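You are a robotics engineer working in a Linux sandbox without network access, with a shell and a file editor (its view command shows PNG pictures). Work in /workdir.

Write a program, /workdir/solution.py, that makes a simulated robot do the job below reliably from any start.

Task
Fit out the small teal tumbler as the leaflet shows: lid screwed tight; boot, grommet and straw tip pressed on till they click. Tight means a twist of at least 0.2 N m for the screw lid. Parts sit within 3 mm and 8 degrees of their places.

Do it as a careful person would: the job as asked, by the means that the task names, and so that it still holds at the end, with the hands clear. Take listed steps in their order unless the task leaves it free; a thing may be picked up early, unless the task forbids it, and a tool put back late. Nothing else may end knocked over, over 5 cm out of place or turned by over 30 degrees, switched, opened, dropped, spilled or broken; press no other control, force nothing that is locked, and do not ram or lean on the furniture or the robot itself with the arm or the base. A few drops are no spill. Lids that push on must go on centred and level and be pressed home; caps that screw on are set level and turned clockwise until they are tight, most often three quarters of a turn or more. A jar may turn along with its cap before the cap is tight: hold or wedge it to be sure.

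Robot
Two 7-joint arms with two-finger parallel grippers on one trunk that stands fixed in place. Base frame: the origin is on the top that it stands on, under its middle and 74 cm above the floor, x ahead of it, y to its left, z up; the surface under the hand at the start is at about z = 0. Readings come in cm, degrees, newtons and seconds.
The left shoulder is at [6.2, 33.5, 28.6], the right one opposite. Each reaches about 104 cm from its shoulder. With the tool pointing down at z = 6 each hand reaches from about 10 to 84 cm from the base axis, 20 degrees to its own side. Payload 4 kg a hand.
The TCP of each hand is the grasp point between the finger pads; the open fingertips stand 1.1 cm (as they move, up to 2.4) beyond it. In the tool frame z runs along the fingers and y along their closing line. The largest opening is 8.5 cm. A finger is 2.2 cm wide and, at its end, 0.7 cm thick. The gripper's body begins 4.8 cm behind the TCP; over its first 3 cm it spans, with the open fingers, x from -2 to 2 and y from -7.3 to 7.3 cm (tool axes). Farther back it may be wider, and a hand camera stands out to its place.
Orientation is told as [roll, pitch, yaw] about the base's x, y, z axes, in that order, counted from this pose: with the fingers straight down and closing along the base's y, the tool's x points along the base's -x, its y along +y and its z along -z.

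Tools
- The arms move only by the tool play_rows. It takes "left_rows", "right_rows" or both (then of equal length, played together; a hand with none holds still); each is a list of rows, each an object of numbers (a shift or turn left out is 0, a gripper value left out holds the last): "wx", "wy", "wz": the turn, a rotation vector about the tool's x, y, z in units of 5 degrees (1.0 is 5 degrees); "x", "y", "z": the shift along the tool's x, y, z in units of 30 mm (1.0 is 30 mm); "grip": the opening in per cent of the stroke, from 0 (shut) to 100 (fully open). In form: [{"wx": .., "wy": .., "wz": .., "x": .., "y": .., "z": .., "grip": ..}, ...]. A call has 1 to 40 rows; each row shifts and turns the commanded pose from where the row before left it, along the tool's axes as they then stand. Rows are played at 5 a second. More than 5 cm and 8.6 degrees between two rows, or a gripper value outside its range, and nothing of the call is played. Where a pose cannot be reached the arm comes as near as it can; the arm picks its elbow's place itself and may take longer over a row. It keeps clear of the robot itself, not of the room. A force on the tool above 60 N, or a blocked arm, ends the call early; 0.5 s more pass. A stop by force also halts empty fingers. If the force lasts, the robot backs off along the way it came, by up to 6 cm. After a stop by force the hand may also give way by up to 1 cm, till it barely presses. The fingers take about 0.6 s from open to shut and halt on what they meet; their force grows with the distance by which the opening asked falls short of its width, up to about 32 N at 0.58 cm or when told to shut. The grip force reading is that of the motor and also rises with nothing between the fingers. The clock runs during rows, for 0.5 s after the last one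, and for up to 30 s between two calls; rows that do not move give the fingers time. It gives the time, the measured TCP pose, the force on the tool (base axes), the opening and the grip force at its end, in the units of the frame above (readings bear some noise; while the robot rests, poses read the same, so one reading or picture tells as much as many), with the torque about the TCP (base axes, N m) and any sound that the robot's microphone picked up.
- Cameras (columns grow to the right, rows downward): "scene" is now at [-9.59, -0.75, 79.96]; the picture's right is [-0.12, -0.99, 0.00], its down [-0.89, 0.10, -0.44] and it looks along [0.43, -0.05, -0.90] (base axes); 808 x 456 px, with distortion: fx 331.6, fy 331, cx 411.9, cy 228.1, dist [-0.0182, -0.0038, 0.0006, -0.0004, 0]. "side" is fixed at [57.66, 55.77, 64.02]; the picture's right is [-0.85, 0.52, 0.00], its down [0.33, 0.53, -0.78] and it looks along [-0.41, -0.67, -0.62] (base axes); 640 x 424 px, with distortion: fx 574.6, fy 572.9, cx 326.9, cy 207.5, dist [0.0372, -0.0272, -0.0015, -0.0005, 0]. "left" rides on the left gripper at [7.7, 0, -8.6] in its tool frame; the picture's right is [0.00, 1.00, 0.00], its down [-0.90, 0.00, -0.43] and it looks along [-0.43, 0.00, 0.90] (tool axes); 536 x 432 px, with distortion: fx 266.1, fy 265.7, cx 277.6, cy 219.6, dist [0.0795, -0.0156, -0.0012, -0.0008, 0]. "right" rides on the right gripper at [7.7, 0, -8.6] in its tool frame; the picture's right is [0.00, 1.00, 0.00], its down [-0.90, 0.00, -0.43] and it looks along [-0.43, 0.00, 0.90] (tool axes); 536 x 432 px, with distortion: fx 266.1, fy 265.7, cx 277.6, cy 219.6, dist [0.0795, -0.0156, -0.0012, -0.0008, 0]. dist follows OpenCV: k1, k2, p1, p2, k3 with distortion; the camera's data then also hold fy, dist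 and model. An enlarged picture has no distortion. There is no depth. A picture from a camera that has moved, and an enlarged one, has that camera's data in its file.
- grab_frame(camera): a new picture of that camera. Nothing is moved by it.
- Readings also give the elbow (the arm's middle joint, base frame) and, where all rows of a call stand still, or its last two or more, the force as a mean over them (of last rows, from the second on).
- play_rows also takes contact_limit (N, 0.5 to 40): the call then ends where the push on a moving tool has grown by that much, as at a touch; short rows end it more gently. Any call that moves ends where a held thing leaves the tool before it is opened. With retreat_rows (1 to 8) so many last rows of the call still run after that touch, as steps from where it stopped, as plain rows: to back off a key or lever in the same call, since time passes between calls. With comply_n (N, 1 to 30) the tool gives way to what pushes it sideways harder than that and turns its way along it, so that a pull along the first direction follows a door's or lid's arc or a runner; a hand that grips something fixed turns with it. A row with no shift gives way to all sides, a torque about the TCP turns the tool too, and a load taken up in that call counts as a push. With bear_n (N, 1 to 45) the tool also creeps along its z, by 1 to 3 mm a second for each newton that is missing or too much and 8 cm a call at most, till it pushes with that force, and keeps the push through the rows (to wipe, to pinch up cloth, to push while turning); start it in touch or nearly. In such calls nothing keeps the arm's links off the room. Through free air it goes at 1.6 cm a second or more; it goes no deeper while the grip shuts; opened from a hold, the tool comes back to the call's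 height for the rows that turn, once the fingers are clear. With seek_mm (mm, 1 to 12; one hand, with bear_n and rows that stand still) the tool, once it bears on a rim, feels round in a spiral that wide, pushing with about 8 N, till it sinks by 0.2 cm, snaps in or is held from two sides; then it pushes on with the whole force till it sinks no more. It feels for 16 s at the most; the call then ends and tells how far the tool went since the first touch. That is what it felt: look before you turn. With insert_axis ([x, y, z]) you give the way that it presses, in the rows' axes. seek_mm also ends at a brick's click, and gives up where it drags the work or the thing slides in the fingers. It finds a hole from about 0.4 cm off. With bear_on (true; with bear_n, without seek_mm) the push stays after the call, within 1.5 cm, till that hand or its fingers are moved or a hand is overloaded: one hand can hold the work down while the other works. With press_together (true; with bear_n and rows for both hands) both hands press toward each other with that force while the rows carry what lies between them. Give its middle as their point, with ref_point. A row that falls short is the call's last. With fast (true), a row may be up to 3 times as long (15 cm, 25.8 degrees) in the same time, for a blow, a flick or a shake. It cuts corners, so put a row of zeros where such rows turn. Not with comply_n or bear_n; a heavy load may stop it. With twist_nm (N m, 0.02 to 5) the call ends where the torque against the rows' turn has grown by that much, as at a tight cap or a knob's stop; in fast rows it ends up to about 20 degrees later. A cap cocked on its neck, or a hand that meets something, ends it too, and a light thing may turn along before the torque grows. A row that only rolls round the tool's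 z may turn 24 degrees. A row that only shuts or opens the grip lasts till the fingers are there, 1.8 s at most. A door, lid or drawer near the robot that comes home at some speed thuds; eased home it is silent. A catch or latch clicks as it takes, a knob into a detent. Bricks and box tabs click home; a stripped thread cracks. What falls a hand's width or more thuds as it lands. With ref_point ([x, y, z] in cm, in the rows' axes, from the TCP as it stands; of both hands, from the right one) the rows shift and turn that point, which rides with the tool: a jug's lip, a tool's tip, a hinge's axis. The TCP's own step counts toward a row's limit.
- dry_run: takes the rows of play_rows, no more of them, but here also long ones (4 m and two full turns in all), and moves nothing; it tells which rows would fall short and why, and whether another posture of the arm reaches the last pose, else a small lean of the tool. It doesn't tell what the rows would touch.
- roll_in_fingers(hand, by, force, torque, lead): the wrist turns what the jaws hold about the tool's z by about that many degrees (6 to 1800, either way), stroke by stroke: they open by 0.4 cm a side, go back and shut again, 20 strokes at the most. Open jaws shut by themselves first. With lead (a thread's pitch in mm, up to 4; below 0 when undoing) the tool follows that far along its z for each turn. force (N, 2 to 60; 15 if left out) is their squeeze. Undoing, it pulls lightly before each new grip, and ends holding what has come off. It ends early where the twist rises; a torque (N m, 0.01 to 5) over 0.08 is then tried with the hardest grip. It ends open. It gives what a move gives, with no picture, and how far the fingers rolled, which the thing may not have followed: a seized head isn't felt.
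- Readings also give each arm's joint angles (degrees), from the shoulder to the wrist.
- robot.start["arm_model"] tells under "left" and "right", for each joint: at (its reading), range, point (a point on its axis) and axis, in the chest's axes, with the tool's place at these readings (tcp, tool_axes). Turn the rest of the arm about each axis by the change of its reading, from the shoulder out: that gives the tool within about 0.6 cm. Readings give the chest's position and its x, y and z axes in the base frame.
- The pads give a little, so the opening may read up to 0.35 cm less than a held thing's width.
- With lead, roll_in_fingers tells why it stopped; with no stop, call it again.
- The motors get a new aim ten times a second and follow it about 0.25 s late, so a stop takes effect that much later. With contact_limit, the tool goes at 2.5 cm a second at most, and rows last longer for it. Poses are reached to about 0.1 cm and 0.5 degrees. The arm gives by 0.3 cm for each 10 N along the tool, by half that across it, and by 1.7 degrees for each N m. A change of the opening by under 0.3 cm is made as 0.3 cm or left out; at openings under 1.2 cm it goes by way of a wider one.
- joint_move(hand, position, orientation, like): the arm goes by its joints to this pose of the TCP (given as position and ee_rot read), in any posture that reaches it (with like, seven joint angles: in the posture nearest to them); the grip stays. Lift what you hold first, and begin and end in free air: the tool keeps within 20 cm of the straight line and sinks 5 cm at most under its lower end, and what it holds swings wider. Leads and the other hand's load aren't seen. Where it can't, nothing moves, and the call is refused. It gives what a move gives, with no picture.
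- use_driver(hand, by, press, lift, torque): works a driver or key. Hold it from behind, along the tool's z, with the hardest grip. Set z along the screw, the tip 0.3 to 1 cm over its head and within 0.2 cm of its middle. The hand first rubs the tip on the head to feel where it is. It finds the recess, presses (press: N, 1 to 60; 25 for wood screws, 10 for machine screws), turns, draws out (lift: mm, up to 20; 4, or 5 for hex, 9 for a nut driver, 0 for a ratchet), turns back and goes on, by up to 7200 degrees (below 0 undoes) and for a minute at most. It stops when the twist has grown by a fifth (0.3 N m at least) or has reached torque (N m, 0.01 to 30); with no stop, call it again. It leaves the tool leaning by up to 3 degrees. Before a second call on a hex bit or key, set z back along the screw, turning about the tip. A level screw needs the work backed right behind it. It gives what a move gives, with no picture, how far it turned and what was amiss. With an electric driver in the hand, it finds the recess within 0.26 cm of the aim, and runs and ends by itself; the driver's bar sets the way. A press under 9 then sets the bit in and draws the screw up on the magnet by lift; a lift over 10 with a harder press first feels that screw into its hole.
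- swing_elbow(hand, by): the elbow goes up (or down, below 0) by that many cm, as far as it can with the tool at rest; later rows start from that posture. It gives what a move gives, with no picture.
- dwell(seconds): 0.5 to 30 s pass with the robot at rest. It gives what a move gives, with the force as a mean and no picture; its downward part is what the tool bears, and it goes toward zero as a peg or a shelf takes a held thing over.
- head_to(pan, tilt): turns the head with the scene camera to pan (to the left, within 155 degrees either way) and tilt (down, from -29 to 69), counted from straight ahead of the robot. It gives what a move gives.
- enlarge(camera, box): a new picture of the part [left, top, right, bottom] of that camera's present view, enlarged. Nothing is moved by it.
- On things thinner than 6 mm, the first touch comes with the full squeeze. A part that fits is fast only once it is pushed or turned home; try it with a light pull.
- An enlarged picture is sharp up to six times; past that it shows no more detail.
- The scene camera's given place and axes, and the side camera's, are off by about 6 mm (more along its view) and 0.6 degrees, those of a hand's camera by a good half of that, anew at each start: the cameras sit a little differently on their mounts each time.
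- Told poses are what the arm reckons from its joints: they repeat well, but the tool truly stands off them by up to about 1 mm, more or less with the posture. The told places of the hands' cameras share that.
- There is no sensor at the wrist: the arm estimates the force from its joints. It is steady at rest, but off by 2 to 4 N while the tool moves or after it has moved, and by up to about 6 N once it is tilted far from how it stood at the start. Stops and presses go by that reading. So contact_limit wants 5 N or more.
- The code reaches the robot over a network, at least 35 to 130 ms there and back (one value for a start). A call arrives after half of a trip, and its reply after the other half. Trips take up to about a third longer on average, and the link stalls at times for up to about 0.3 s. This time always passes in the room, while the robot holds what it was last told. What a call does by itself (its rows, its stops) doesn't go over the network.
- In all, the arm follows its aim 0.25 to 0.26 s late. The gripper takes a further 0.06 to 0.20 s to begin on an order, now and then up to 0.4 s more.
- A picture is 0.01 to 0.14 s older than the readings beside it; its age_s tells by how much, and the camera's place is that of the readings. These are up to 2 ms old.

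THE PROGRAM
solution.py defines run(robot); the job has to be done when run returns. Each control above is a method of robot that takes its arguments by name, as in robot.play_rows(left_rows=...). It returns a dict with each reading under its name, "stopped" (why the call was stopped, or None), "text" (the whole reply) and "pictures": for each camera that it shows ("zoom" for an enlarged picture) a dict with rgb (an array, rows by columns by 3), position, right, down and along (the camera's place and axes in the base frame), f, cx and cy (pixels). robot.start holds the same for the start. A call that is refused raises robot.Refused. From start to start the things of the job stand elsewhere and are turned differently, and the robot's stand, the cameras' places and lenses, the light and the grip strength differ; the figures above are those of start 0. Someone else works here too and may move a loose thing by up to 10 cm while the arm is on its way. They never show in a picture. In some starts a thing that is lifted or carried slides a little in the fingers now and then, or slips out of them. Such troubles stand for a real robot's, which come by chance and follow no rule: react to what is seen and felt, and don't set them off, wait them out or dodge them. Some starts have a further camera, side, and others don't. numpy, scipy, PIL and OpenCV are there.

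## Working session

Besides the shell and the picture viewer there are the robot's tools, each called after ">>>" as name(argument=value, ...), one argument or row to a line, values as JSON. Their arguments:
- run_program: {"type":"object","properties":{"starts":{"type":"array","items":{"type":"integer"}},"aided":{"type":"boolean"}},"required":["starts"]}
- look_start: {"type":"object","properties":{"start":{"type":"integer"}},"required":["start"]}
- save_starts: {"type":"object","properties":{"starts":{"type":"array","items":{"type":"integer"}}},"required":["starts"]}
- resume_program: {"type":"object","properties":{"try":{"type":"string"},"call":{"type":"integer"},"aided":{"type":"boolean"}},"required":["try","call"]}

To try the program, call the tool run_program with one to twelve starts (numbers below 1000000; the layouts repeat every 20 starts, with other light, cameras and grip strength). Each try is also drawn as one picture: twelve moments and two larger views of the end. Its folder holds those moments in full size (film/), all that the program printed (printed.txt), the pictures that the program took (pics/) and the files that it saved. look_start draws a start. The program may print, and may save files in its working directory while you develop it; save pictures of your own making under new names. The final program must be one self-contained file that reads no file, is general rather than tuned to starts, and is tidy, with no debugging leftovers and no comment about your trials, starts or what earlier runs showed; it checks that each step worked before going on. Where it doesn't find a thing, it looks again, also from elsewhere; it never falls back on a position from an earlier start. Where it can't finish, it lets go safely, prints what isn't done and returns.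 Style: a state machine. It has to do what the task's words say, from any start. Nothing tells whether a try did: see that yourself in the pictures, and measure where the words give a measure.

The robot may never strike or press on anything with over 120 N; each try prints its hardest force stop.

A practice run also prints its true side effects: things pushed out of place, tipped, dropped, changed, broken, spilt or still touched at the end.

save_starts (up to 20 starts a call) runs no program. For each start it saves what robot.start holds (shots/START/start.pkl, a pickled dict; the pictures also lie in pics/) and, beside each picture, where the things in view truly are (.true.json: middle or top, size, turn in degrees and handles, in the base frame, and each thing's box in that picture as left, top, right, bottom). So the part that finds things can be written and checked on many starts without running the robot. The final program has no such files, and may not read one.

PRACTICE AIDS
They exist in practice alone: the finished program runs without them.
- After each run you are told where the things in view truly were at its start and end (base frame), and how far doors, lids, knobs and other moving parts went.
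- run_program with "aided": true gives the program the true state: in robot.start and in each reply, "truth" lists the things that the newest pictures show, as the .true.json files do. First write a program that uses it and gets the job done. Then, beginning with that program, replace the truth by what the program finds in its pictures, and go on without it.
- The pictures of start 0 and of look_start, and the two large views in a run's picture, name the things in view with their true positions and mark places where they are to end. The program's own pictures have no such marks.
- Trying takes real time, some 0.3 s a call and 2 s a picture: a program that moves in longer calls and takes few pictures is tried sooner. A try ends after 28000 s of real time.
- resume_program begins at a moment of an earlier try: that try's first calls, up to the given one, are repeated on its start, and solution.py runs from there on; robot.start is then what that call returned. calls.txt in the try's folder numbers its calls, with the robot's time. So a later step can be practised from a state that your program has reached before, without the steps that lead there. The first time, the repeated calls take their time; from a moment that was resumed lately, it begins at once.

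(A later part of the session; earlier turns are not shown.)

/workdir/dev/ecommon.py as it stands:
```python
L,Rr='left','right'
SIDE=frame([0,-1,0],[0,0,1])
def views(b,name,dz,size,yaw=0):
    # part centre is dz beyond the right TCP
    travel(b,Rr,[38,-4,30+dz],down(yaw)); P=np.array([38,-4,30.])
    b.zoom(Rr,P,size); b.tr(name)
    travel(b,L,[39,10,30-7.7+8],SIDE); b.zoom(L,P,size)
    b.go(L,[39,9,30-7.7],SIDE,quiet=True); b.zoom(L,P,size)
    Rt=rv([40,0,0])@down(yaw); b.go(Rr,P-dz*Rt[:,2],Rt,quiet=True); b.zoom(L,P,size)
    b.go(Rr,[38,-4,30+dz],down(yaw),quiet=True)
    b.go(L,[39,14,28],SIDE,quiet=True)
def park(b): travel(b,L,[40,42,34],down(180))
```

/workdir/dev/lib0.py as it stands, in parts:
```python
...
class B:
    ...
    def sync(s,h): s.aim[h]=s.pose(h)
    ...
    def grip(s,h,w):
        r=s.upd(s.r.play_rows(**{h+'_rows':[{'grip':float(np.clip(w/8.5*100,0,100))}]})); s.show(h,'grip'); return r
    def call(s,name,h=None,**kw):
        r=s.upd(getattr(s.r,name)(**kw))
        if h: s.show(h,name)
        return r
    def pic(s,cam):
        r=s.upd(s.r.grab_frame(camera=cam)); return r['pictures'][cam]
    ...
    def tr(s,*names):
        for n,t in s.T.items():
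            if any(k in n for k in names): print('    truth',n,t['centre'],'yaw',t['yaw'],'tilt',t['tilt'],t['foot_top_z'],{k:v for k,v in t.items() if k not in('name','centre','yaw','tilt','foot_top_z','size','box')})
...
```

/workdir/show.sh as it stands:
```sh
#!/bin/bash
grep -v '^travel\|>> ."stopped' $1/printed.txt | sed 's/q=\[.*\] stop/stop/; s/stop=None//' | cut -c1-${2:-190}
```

>>> resume_program(
  try="009_start0",
  call=148,
  aided=true,
)

```text
start 0: the program ran to its end; ended at 247 s after 14 calls; force stops 0; side effects: kt lid is still touched; picture: runs/010_start0/film.png
truly, at the start (base frame, cm): silicone boot middle [21.5, -1.5, 1.3], turned -82.0 degrees; ring handle middle [23.3, 15.6, 5.9], turned -69.0 degrees; seal ring middle [20.3, 25.0, 2.9], turned -69.0 degrees; drinking straw middle [32.9, -24.4, 9.1], turned -108.0 degrees; daisy topper middle [23.8, -16.8, 3.2], turned -108.0 degrees; small teal tumbler middle [35.5, 17.6, 4.6], turned -57.0 degrees; screw lid middle [32.1, -15.8, 2.8], turned -73.0 degrees; straw grommet middle [25.4, -11.6, 2.0], turned -108.0 degrees; straw tip middle [22.1, -22.1, 3.9], turned -108.0 degrees; tumbler leaflet middle [54.3, -0.3, 13.3], turned -91.0 degrees; cup parts board middle [27.6, 21.1, 4.6], turned -69.0 degrees; lid parts board middle [29.5, -18.6, 1.7], turned -108.0 degrees
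truly, at the end (base frame, cm): silicone boot middle [21.6, -1.2, 1.3], turned -92.0 degrees; ring handle middle [23.1, -1.5, 8.4], turned -10.0 degrees; seal ring middle [21.6, -1.3, 12.9], turned -11.0 degrees; drinking straw middle [32.9, -24.4, 9.1], turned -108.0 degrees; daisy topper middle [23.8, -16.8, 3.2], turned -108.0 degrees; small teal tumbler middle [21.6, -1.2, 6.8], turned 80.0 degrees; screw lid middle [21.6, -1.3, 13.0], turned 70.0 degrees; straw grommet middle [25.4, -11.6, 2.0], turned -108.0 degrees; straw tip middle [22.1, -22.1, 3.9], turned -108.0 degrees; lid parts board middle [29.5, -18.6, 1.7], turned -108.0 degrees; cup parts board middle [27.6, 21.1, 4.6], turned -69.0 degrees; tumbler leaflet middle [54.3, -0.3, 13.3], turned -91.0 degrees; mica tub middle [62.5, 55.0, 3.5], turned -104.0 degrees; mica tub middle [60.5, 63.0, 3.5], turned -106.0 degrees
play_rows t=234.4 right p=[21.46, -1.34, 14.99] r=[0.1, -0.2, 5.0] F=[-1.5, -0.9, 6.1] M=[0.19, -0.05, -0.02] w=5.95 g=31.6 q=[25.8, 27.5, -51.7, 116.3, 28.7, 49.3, 91.2] stop=None
    truth small teal tumbler [21.4, -1.3, 6.8] yaw 86.0 tilt 1 [0.4, 13.2] {}
    truth screw lid [21.4, -1.3, 13.3] yaw -50.0 tilt 1 [12.3, 14.3] {}
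play_rows t=236.4 right p=[21.45, -1.3, 14.91] r=[0.2, -0.1, -34.7] F=[-1.5, -0.5, 5.7] M=[0.14, -0.08, -0.01] w=5.95 g=31.8 q=[33.1, 24.0, -40.7, 116.4, 21.6, 46.8, 59.0] stop=None
    truth small teal tumbler [21.4, -1.3, 6.8] yaw 84.0 tilt 0 [0.4, 13.1] {}
    truth screw lid [21.5, -1.3, 13.3] yaw -90.0 tilt 0 [12.3, 14.2] {}
play_rows t=238.5 right p=[21.49, -1.26, 14.87] r=[-0.1, 0.1, -74.9] F=[-1.7, 0.1, 8.0] M=[0.03, 0.06, 0.01] w=5.95 g=32.1 q=[40.4, 21.8, -30.1, 116.5, 14.9, 45.3, 25.8] stop=None
    truth small teal tumbler [21.5, -1.2, 6.7] yaw 82.0 tilt 0 [0.4, 13.1] {}
    truth screw lid [21.5, -1.3, 13.2] yaw -130.0 tilt 0 [12.2, 14.2] {}
play_rows t=240.6 right p=[21.54, -1.22, 14.83] r=[-0.2, 0.1, -114.7] F=[-1.8, -0.7, 8.1] M=[0.23, -0.01, 0.03] w=5.95 g=31.8 q=[48.0, 20.3, -19.9, 116.8, 9.4, 44.4, -8.1] stop=None
    truth small teal tumbler [21.5, -1.2, 6.8] yaw 82.0 tilt 0 [0.4, 13.1] {}
    truth screw lid [21.5, -1.2, 13.2] yaw -170.0 tilt 0 [12.2, 14.1] {}
play_rows t=242.6 right p=[21.53, -1.27, 14.78] r=[-0.3, 0.3, -154.9] F=[-1.3, -0.4, 6.4] M=[0.17, -0.11, 0.11] w=5.95 g=31.8 q=[55.8, 19.1, -9.9, 117.5, 4.7, 43.4, -43.5] stop=None
    truth small teal tumbler [21.5, -1.3, 6.8] yaw 81.0 tilt 0 [0.4, 13.1] {}
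    truth screw lid [21.5, -1.3, 13.1] yaw 150.0 tilt 0 [12.2, 14.1] {}
play_rows t=244.7 right p=[21.58, -1.26, 14.74] r=[-0.3, 0.1, 165.4] F=[-1.9, -1.0, 7.0] M=[0.23, 0.0, -0.06] w=5.95 g=31.6 q=[63.5, 18.7, -0.3, 117.6, 0.2, 43.4, -78.5] stop=None
    truth small teal tumbler [21.6, -1.3, 6.8] yaw 80.0 tilt 0 [0.4, 13.1] {}
    truth screw lid [21.6, -1.3, 13.1] yaw 110.0 tilt 0 [12.1, 14.0] {}
play_rows t=246.8 right p=[21.58, -1.25, 14.69] r=[-0.2, 0.0, 125.2] F=[0.6, -0.2, 7.5] M=[0.11, 0.1, 0.06] w=5.95 g=32.2 q=[71.0, 18.8, 9.2, 117.8, -4.2, 43.6, -114.0] stop=None
    truth small teal tumbler [21.6, -1.2, 6.8] yaw 80.0 tilt 0 [0.4, 13.1] {}
    truth screw lid [21.6, -1.3, 13.0] yaw 70.0 tilt 0 [12.1, 14.0] {}
```

```bash
cd /workdir; ./show.sh runs/010_start0 300
```

```text
play_rows t=234.4 right p=[21.46, -1.34, 14.99] r=[0.1, -0.2, 5.0] F=[-1.5, -0.9, 6.1] M=[0.19, -0.05, -0.02] w=5.95 g=31.6 
    truth small teal tumbler [21.4, -1.3, 6.8] yaw 86.0 tilt 1 [0.4, 13.2] {}
    truth screw lid [21.4, -1.3, 13.3] yaw -50.0 tilt 1 [12.3, 14.3] {}
play_rows t=236.4 right p=[21.45, -1.3, 14.91] r=[0.2, -0.1, -34.7] F=[-1.5, -0.5, 5.7] M=[0.14, -0.08, -0.01] w=5.95 g=31.8 
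    truth small teal tumbler [21.4, -1.3, 6.8] yaw 84.0 tilt 0 [0.4, 13.1] {}
    truth screw lid [21.5, -1.3, 13.3] yaw -90.0 tilt 0 [12.3, 14.2] {}
play_rows t=238.5 right p=[21.49, -1.26, 14.87] r=[-0.1, 0.1, -74.9] F=[-1.7, 0.1, 8.0] M=[0.03, 0.06, 0.01] w=5.95 g=32.1 
    truth small teal tumbler [21.5, -1.2, 6.7] yaw 82.0 tilt 0 [0.4, 13.1] {}
    truth screw lid [21.5, -1.3, 13.2] yaw -130.0 tilt 0 [12.2, 14.2] {}
play_rows t=240.6 right p=[21.54, -1.22, 14.83] r=[-0.2, 0.1, -114.7] F=[-1.8, -0.7, 8.1] M=[0.23, -0.01, 0.03] w=5.95 g=31.8 
    truth small teal tumbler [21.5, -1.2, 6.8] yaw 82.0 tilt 0 [0.4, 13.1] {}
    truth screw lid [21.5, -1.2, 13.2] yaw -170.0 tilt 0 [12.2, 14.1] {}
play_rows t=242.6 right p=[21.53, -1.27, 14.78] r=[-0.3, 0.3, -154.9] F=[-1.3, -0.4, 6.4] M=[0.17, -0.11, 0.11] w=5.95 g=31.8 
    truth small teal tumbler [21.5, -1.3, 6.8] yaw 81.0 tilt 0 [0.4, 13.1] {}
    truth screw lid [21.5, -1.3, 13.1] yaw 150.0 tilt 0 [12.2, 14.1] {}
play_rows t=244.7 right p=[21.58, -1.26, 14.74] r=[-0.3, 0.1, 165.4] F=[-1.9, -1.0, 7.0] M=[0.23, 0.0, -0.06] w=5.95 g=31.6 
    truth small teal tumbler [21.6, -1.3, 6.8] yaw 80.0 tilt 0 [0.4, 13.1] {}
    truth screw lid [21.6, -1.3, 13.1] yaw 110.0 tilt 0 [12.1, 14.0] {}
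play_rows t=246.8 right p=[21.58, -1.25, 14.69] r=[-0.2, 0.0, 125.2] F=[0.6, -0.2, 7.5] M=[0.11, 0.1, 0.06] w=5.95 g=32.2 
    truth small teal tumbler [21.6, -1.2, 6.8] yaw 80.0 tilt 0 [0.4, 13.1] {}
    truth screw lid [21.6, -1.3, 13.0] yaw 70.0 tilt 0 [12.1, 14.0] {}
```

```bash
cd /workdir; tail -1 runs/010_start0/calls.txt; cat > dev/e7.py <<'EOF'
def run(robot):
    b=B(robot); T=np.array([21.5,-1.4])
    def turn(deg,rate=6,**kw):
        n=int(np.ceil(abs(deg)/rate)); r=b.call('play_rows',Rr,right_rows=[{'wz':deg/n/5}]*n+[{'x':0.}]*2,**kw); b.sync(Rr); return r
    b.grip(Rr,7.2); b.sync(Rr); turn(-200,rate=20); b.grip(Rr,0); b.sync(Rr)
    for i in range(10):
        r=turn(20,rate=4,bear_n=15,twist_nm=0.6); b.pic(Rr); b.tr('screw','small')
        if r['stopped']: break
EOF
cat dev/lib0.py dev/kin.py dev/ecommon.py dev/e7.py > solution.py
```

```text
162 246.9 s grab_frame
```

>>> resume_program(
  try="010_start0",
  call=162,
  aided=true,
)

```text
start 0: the program ran to its end; ended at 275 s after 23 calls; force stops 0; side effects: kt handle is still touched; kt lid is still touched; picture: runs/011_start0/film.png
truly, at the start (base frame, cm): silicone boot middle [21.5, -1.5, 1.3], turned -82.0 degrees; ring handle middle [23.3, 15.6, 5.9], turned -69.0 degrees; seal ring middle [20.3, 25.0, 2.9], turned -69.0 degrees; drinking straw middle [32.9, -24.4, 9.1], turned -108.0 degrees; daisy topper middle [23.8, -16.8, 3.2], turned -108.0 degrees; small teal tumbler middle [35.5, 17.6, 4.6], turned -57.0 degrees; screw lid middle [32.1, -15.8, 2.8], turned -73.0 degrees; straw grommet middle [25.4, -11.6, 2.0], turned -108.0 degrees; straw tip middle [22.1, -22.1, 3.9], turned -108.0 degrees; tumbler leaflet middle [54.3, -0.3, 13.3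], turned -91.0 degrees; cup parts board middle [27.6, 21.1, 4.6], turned -69.0 degrees; lid parts board middle [29.5, -18.6, 1.7], turned -108.0 degrees
truly, at the end (base frame, cm): silicone boot middle [21.6, -1.2, 1.3], turned -108.0 degrees; ring handle middle [23.0, -1.9, 8.4], turned -26.0 degrees; drinking straw middle [32.9, -24.4, 9.1], turned -108.0 degrees; daisy topper middle [23.8, -16.8, 3.2], turned -108.0 degrees; small teal tumbler middle [21.6, -1.2, 6.7], turned 64.0 degrees; screw lid middle [21.6, -1.2, 12.8], turned -123.0 degrees; straw grommet middle [25.4, -11.6, 2.0], turned -108.0 degrees; straw tip middle [22.1, -22.1, 3.9], turned -108.0 degrees; lid parts board middle [29.5, -18.6, 1.7], turned -108.0 degrees; cup parts board middle [27.6, 21.1, 4.6], turned -69.0 degrees; tumbler leaflet middle [54.3, -0.3, 13.3], turned -91.0 degrees; mica tub middle [62.5, 55.0, 3.5], turned -104.0 degrees; mica tub middle [60.5, 63.0, 3.5], turned -106.0 degrees
] stop=None
    truth small teal tumbler [21.5, -1.2, 6.7] yaw 78.0 tilt 0 [0.4, 13.1] {}
    truth screw lid [21.5, -1.2, 13.0] yaw 11.0 tilt 0 [12.0, 13.9] {}
play_rows t=261.7 right p=[21.47, -1.21, 14.08] r=[0.2, 0.3, -114.8] F=[0.4, -1.0, 16.3] M=[0.06, 0.14, 0.01] w=5.93 g=31.7 q=[18.8, 36.4, -66.2, 116.7, 42.0, 54.8, -42.1] stop=None
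    truth small teal tumbler [21.5, -1.2, 6.7] yaw 77.0 tilt 0 [0.4, 13.1] {}
    truth screw lid [21.5, -1.2, 12.9] yaw -9.0 tilt 0 [12.0, 13.9] {}
play_rows t=263.8 right p=[21.51, -1.2, 14.04] r=[0.1, 0.4, -134.8] F=[-1.8, -1.7, 16.2] M=[0.24, -0.12, 0.04] w=5.93 g=31.5 q=[21.6, 32.9, -60.1, 116.9, 37.4, 51.5, -57.4] stop=None
    truth small teal tumbler [21.5, -1.2, 6.7] yaw 77.0 tilt 0 [0.4, 13.1] {}
    truth screw lid [21.5, -1.2, 12.9] yaw -29.0 tilt 0 [12.0, 13.9] {}
play_rows t=265.8 right p=[21.56, -1.21, 14.0] r=[-0.2, 0.3, -154.7] F=[-0.1, -1.1, 13.7] M=[0.0, -0.14, -0.08] w=5.93 g=31.2 q=[24.6, 30.0, -54.1, 117.0, 32.7, 48.8, -72.2] stop=None
    truth small teal tumbler [21.5, -1.2, 6.7] yaw 77.0 tilt 0 [0.4, 13.1] {}
    truth screw lid [21.6, -1.2, 12.9] yaw -49.0 tilt 0 [11.9, 13.9] {}
play_rows t=267.9 right p=[21.51, -1.2, 13.99] r=[-0.2, 0.3, -174.6] F=[-2.3, -0.4, 15.7] M=[-0.14, -0.14, 0.03] w=5.93 g=31.7 q=[28.7, 27.6, -47.7, 117.1, 28.2, 46.8, -87.6] stop=None
    truth small teal tumbler [21.5, -1.2, 6.7] yaw 76.0 tilt 0 [0.4, 13.1] {}
    truth screw lid [21.6, -1.2, 12.9] yaw -68.0 tilt 0 [11.9, 13.8] {}
play_rows t=270.0 right p=[21.52, -1.16, 13.95] r=[-0.2, 0.2, 165.2] F=[-0.7, 0.4, 14.6] M=[-0.15, 0.1, -0.05] w=5.93 g=31.1 q=[32.9, 25.7, -41.3, 117.0, 23.9, 45.5, -103.3] stop=None
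    truth small teal tumbler [21.6, -1.2, 6.7] yaw 76.0 tilt 0 [0.4, 13.1] {}
    truth screw lid [21.6, -1.2, 12.8] yaw -89.0 tilt 0 [11.9, 13.8] {}
play_rows t=272.4 right p=[21.58, -1.18, 13.74] r=[-0.3, -0.2, 145.2] F=[-0.3, -0.6, 14.5] M=[0.01, 0.09, 0.02] w=5.88 g=30.2 q=[36.9, 24.2, -35.1, 117.4, 19.7, 43.8, -118.8] stop=None
    truth small teal tumbler [21.6, -1.2, 6.7] yaw 73.0 tilt 0 [0.4, 13.1] {}
    truth screw lid [21.6, -1.2, 12.8] yaw -105.0 tilt 0 [11.9, 13.8] {}
play_rows t=275.3 right p=[21.57, -1.23, 13.64] r=[-0.3, -0.1, 125.4] F=[0.6, -0.9, 13.8] M=[0.09, -0.02, 0.11] w=5.85 g=29.5 q=[41.7, 23.0, -28.7, 117.7, 16.1, 42.8, -134.9] stop=None
    truth small teal tumbler [21.6, -1.2, 6.7] yaw 64.0 tilt 0 [0.4, 13.1] {}
    truth screw lid [21.6, -1.2, 12.8] yaw -123.0 tilt 0 [11.9, 13.8] {}
```

```bash
cd /workdir; ls; ls dev runs; cat dev/lib0.py; cat dev/kin.py; cat dev/ecommon.py
```

```text
dev
mont.py
pics
runs
shots
show.sh
solution.py
start0
w
dev:
e1.py
e2.py
e3.py
e4.py
e5.py
e6.py
e7.py
ecommon.py
kin.py
lib0.py

runs:
002_start0
003_start0
004_start0
005_start0
006_start0
007_start0
008_start0
009_start0
010_start0
011_start0
import warnings; warnings.simplefilter('ignore')
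import numpy as np, cv2, pickle, time
from scipy.spatial.transform import Rotation as Rot
R0=np.diag([-1.,1,-1])
def rpy2R(r): return Rot.from_euler('xyz',r,degrees=True).as_matrix()@R0
def R2rpy(R): return Rot.from_matrix(R@R0).as_euler('xyz',degrees=True)
def rv(v): return Rot.from_rotvec(np.radians(np.array(v,float))).as_matrix()
def down(yaw,pitch=0): return rv([0,0,yaw])@rv([0,pitch,0])@R0
def unit(v): v=np.array(v,float); return v/np.linalg.norm(v)
def ext(w): return 1.1+5.715*(np.sqrt(1-(w/11.43-0.1)**2)-0.766)
CAM=np.array([7.7,0,-8.6])
class B:
    def __init__(s,robot):
        s.r=robot; s.s=dict(robot.start); s.T={}; s.log=[]
        s.upd(robot.start); s.aim={h:s.pose(h) for h in('left','right')}
    def upd(s,r):
        for k,v in r.items():
            if k!='pictures': s.s[k]=v
        tr=r.get('truth')
        if tr:
            for t in (tr['things'] if isinstance(tr,dict) else tr): s.T[t['name']]=t
        return r
    def pose(s,h): return np.array(s.s[h+'_position']),rpy2R(s.s[h+'_ee_rot'])
    def rows(s,p0,Ra,p1,Rb,step=3.,ang=7.):
        w=Rot.from_matrix(Ra.T@Rb).as_rotvec(); d=np.array(p1)-p0
        n=int(max(1,np.ceil(np.linalg.norm(d)/step),np.ceil(np.degrees(np.linalg.norm(w))/ang)))
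        out=[]
        for k in range(n):
            Rk=Ra@Rot.from_rotvec(w*k/n).as_matrix(); t=Rk.T@d/n/3; a=np.degrees(w)/n/5
            out.append(dict(x=t[0],y=t[1],z=t[2],wx=a[0],wy=a[1],wz=a[2]))
        return [{k:float(v) for k,v in r.items()} for r in out]
    def show(s,h,tag=''):
        t=s.s; print(f"{tag} t={t['time']} {h} p={t[h+'_position']} r={t[h+'_ee_rot']} F={t[h+'_force']} M={t[h+'_moment']} w={t[h+'_opening']} g={t[h+'_grasp_force']} q={t[h+'_joint angles']} stop={t['stopped']}")
        ex=[l for l in t['text'].split('\n') if not l.startswith(('time','left_','right_','chest','head pan','left joints','right joints'))]
        if ex: print('    >>',ex)
    def go(s,h,p=None,R=None,step=3.,ang=7.,grip=None,tag='go',hold=1,quiet=False,**kw):
        p0,Ra=s.aim[h]; p=p0 if p is None else np.array(p,float); R=Ra if R is None else R
        rows=s.rows(p0,Ra,p,R,step,ang)+[{'x':0.}]*hold
        if grip is not None: rows[0]['grip']=float(np.clip(grip/8.5*100,0,100))
        for i in range(0,len(rows),40):
            r=s.upd(s.r.play_rows(**{h+'_rows':rows[i:i+40]},**kw))
            if r['stopped']: break
        s.aim[h]=(p,R)
        if r['stopped'] or 'out of reach' in r['text'] or 'bear_n' in kw: s.sync(h)
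        if not quiet or r['stopped'] or 'out of reach' in r['text']: s.show(h,tag)
        return r
    def sync(s,h): s.aim[h]=s.pose(h)
    def rel(s,h,d,**kw): return s.go(h,s.aim[h][0]+np.array(d),None,**kw)
    def jm(s,h,p,R,like=None):
        kw={'like':list(like)} if like is not None else {}
        r=s.call('joint_move',h,hand=h,position=[float(x) for x in p],orientation=[float(x) for x in R2rpy(R)],**kw); s.aim[h]=(np.array(p,float),R); return r
    def grip(s,h,w):
        r=s.upd(s.r.play_rows(**{h+'_rows':[{'grip':float(np.clip(w/8.5*100,0,100))}]})); s.show(h,'grip'); return r
    def call(s,name,h=None,**kw):
        r=s.upd(getattr(s.r,name)(**kw))
        if h: s.show(h,name)
        return r
    def pic(s,cam):
        r=s.upd(s.r.grab_frame(camera=cam)); return r['pictures'][cam]
    def campose(s,h):
        if h in('left','right'):
            p,R=s.pose(h); al=unit([-.429,0,.903]); dn=np.array([-al[2],0,al[0]])
            return dict(position=p+R@CAM,right=R[:,1],down=R@dn,along=R@al,f=266.,cx=277.,cy=219.)
        return s.r.start['pictures'][h]
    def zoom(s,cam,P,size,cp=None):
        c=cp or s.campose(cam); d=np.array(P)-c['position']; z=d@c['along']
        u=c['cx']+c['f']*(d@c['right'])/z; v=c['cy']+c['f']*(d@c['down'])/z; hw=c['f']*size/2/z
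        r=s.upd(s.r.enlarge(camera=cam,box=[int(max(0,u-hw)),int(max(0,v-hw)),int(min(535,u+hw)),int(min(431,v+hw))])); return r['pictures']['zoom']
    def tr(s,*names):
        for n,t in s.T.items():
            if any(k in n for k in names): print('    truth',n,t['centre'],'yaw',t['yaw'],'tilt',t['tilt'],t['foot_top_z'],{k:v for k,v in t.items() if k not in('name','centre','yaw','tilt','foot_top_z','size','box')})
    def c(s,n): return np.array(s.T[n]['centre'])

def frame(z,x):
    z=unit(z); x=unit(np.array(x,float)-z*(np.array(x)@z)); return np.column_stack([x,np.cross(z,x),z])
def press(b,h,Fmax,n=10,step=0.15,d=(0,0,-1)):
    for i in range(n):
        r=b.rel(h,np.array(d)*step,step=step+.01,hold=2)
        if b.s[h+'_force'][2]>Fmax or 'heard' in r['text']: break
SIGN = {'left': 1.0, 'right': -1.0}
UPPER, FORE, HAND = 42.08, 31.45, 30.95
LIMIT = np.array([175., 126, 175, 145, 175, 117, 175])
SWINGS = np.radians(np.arange(-45., 76, 7.5))
def shoulder(hand): return np.array([6., 33 * SIGN[hand], 28.58])
def _ry(a):
    c, s, o, z = np.cos(a), np.sin(a), np.ones_like(a), np.zeros_like(a)
    return np.stack([c, z, s, z, o, z, -s, z, c], -1).reshape(a.shape + (3, 3))
def _rz(a):
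    c, s, o, z = np.cos(a), np.sin(a), np.ones_like(a), np.zeros_like(a)
    return np.stack([c, -s, z, s, c, z, z, z, o], -1).reshape(a.shape + (3, 3))
def fk(hand,q):
    q=np.radians(q); s=SIGN[hand]
    A=_rz(-s*q[...,0])@_ry(q[...,1])
    B=A@_rz(s*q[...,2])@_ry(q[...,3])
    C=B@_rz(s*q[...,4])@_ry(q[...,5])@_rz(s*q[...,6]+np.pi)
    E=shoulder(hand)+A@[0,1.18*s,UPPER]; W=E+B@[0,-1.28*s,FORE]
    return E,W,W+HAND*C[...,2],C
def un(v): return v/np.maximum(np.linalg.norm(v,axis=-1,keepdims=True),1e-9)
def ik(hand,p,R,swing):
    s=SIGN[hand]; goal=p-HAND*R[...,2]-shoulder(hand); swing=np.asarray(swing,float)
    d=goal+0*swing[...,None]
    for _ in range(3):
        L=np.linalg.norm(d,axis=-1); n=un(d)
        Lc=np.clip(L,15,UPPER+FORE-.01)
        al=np.arccos((UPPER**2+Lc**2-FORE**2)/(2*UPPER*Lc))[...,None]
        up=un([0,0,1.]-n*n[...,2:]); out=s*np.cross(up,n)
        u=np.cos(al)*n+np.sin(al)*(np.cos(swing)[...,None]*up+np.sin(swing)[...,None]*out)
        f=un(n*Lc[...,None]-UPPER*u)
        a1=np.arctan2(u[...,1],u[...,0]); a2=np.arccos(u[...,2]); A=_rz(a1)@_ry(a2)
        fa=np.einsum('...ji,...j->...i',A,f)
        a3=np.arctan2(fa[...,1],fa[...,0]); a4=np.arccos(np.clip(fa[...,2],-1,1)); B=A@_rz(a3)@_ry(a4)
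        d=goal-A@[0,1.18*s,0]-B@[0,-1.28*s,0]
    M=np.swapaxes(B,-1,-2)@R
    a5=np.arctan2(M[...,1,2],M[...,0,2]); a6=np.arccos(np.clip(M[...,2,2],-1,1)); a7=np.arctan2(-M[...,2,1],M[...,2,0])
    return np.degrees(np.stack([-s*a1,a2,s*a3,a4,s*a5,a6,s*a7],-1))
def strain(q):
    m=LIMIT-np.abs(q)
    c=(np.maximum(0,[25,15,25,10,25,15,30]-m)/[25,15,25,10,25,15,30])**2
    return c.sum(-1)+(np.maximum(0,25-q[...,1])/25)**2+(np.maximum(0,20-q[...,5])/20)**2+(np.maximum(0,30-q[...,3])/15)**2+np.where((m<2).any(-1),100,0)
def posture(hand,p,R):
    q=ik(hand,np.array(p,float),R,SWINGS); c=strain(q)+((np.degrees(SWINGS)-25)/60)**2+np.maximum(0,np.abs(fk(hand,q)[0][:,1])-54)
    i=np.argmin(c); return q[i],c[i]
def travel(b,h,p,R,seg=40):
    q1,c=posture(h,p,R); q0=np.array(b.s[h+'_joint angles']); n=int(max(1,np.ceil(np.abs(q1-q0).max()/seg)))
    if c>50: print('   UNREACHABLE',h,p,q1.round())
    t0=b.s['time']; dev=0
    for k in range(1,n+1):
        q=q0+(q1-q0)*k/n; _,_,pp,RR=fk(h,q)
        if k==n: pp,RR=np.array(p,float),R
        b.call('joint_move',hand=h,position=[float(x) for x in pp],orientation=[float(x) for x in R2rpy(RR)],like=[float(x) for x in q])
        dev=max(dev,np.abs(np.array(b.s[h+'_joint angles'])-q).max())
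        if b.s['stopped']: b.show(h,'STOP')
    b.aim[h]=(np.array(p,float),R)
    print(f'travel {h} n={n} dt={b.s["time"]-t0:.1f} dev={dev:.1f} cost={c:.2f} q={q1.round()} err={np.round(b.pose(h)[0]-p,2)}')
L,Rr='left','right'
SIDE=frame([0,-1,0],[0,0,1])
def views(b,name,dz,size,yaw=0):
    # part centre is dz beyond the right TCP
    travel(b,Rr,[38,-4,30+dz],down(yaw)); P=np.array([38,-4,30.])
    b.zoom(Rr,P,size); b.tr(name)
    travel(b,L,[39,10,30-7.7+8],SIDE); b.zoom(L,P,size)
    b.go(L,[39,9,30-7.7],SIDE,quiet=True); b.zoom(L,P,size)
    Rt=rv([40,0,0])@down(yaw); b.go(Rr,P-dz*Rt[:,2],Rt,quiet=True); b.zoom(L,P,size)
    b.go(Rr,[38,-4,30+dz],down(yaw),quiet=True)
    b.go(L,[39,14,28],SIDE,quiet=True)
def park(b): travel(b,L,[40,42,34],down(180))
```

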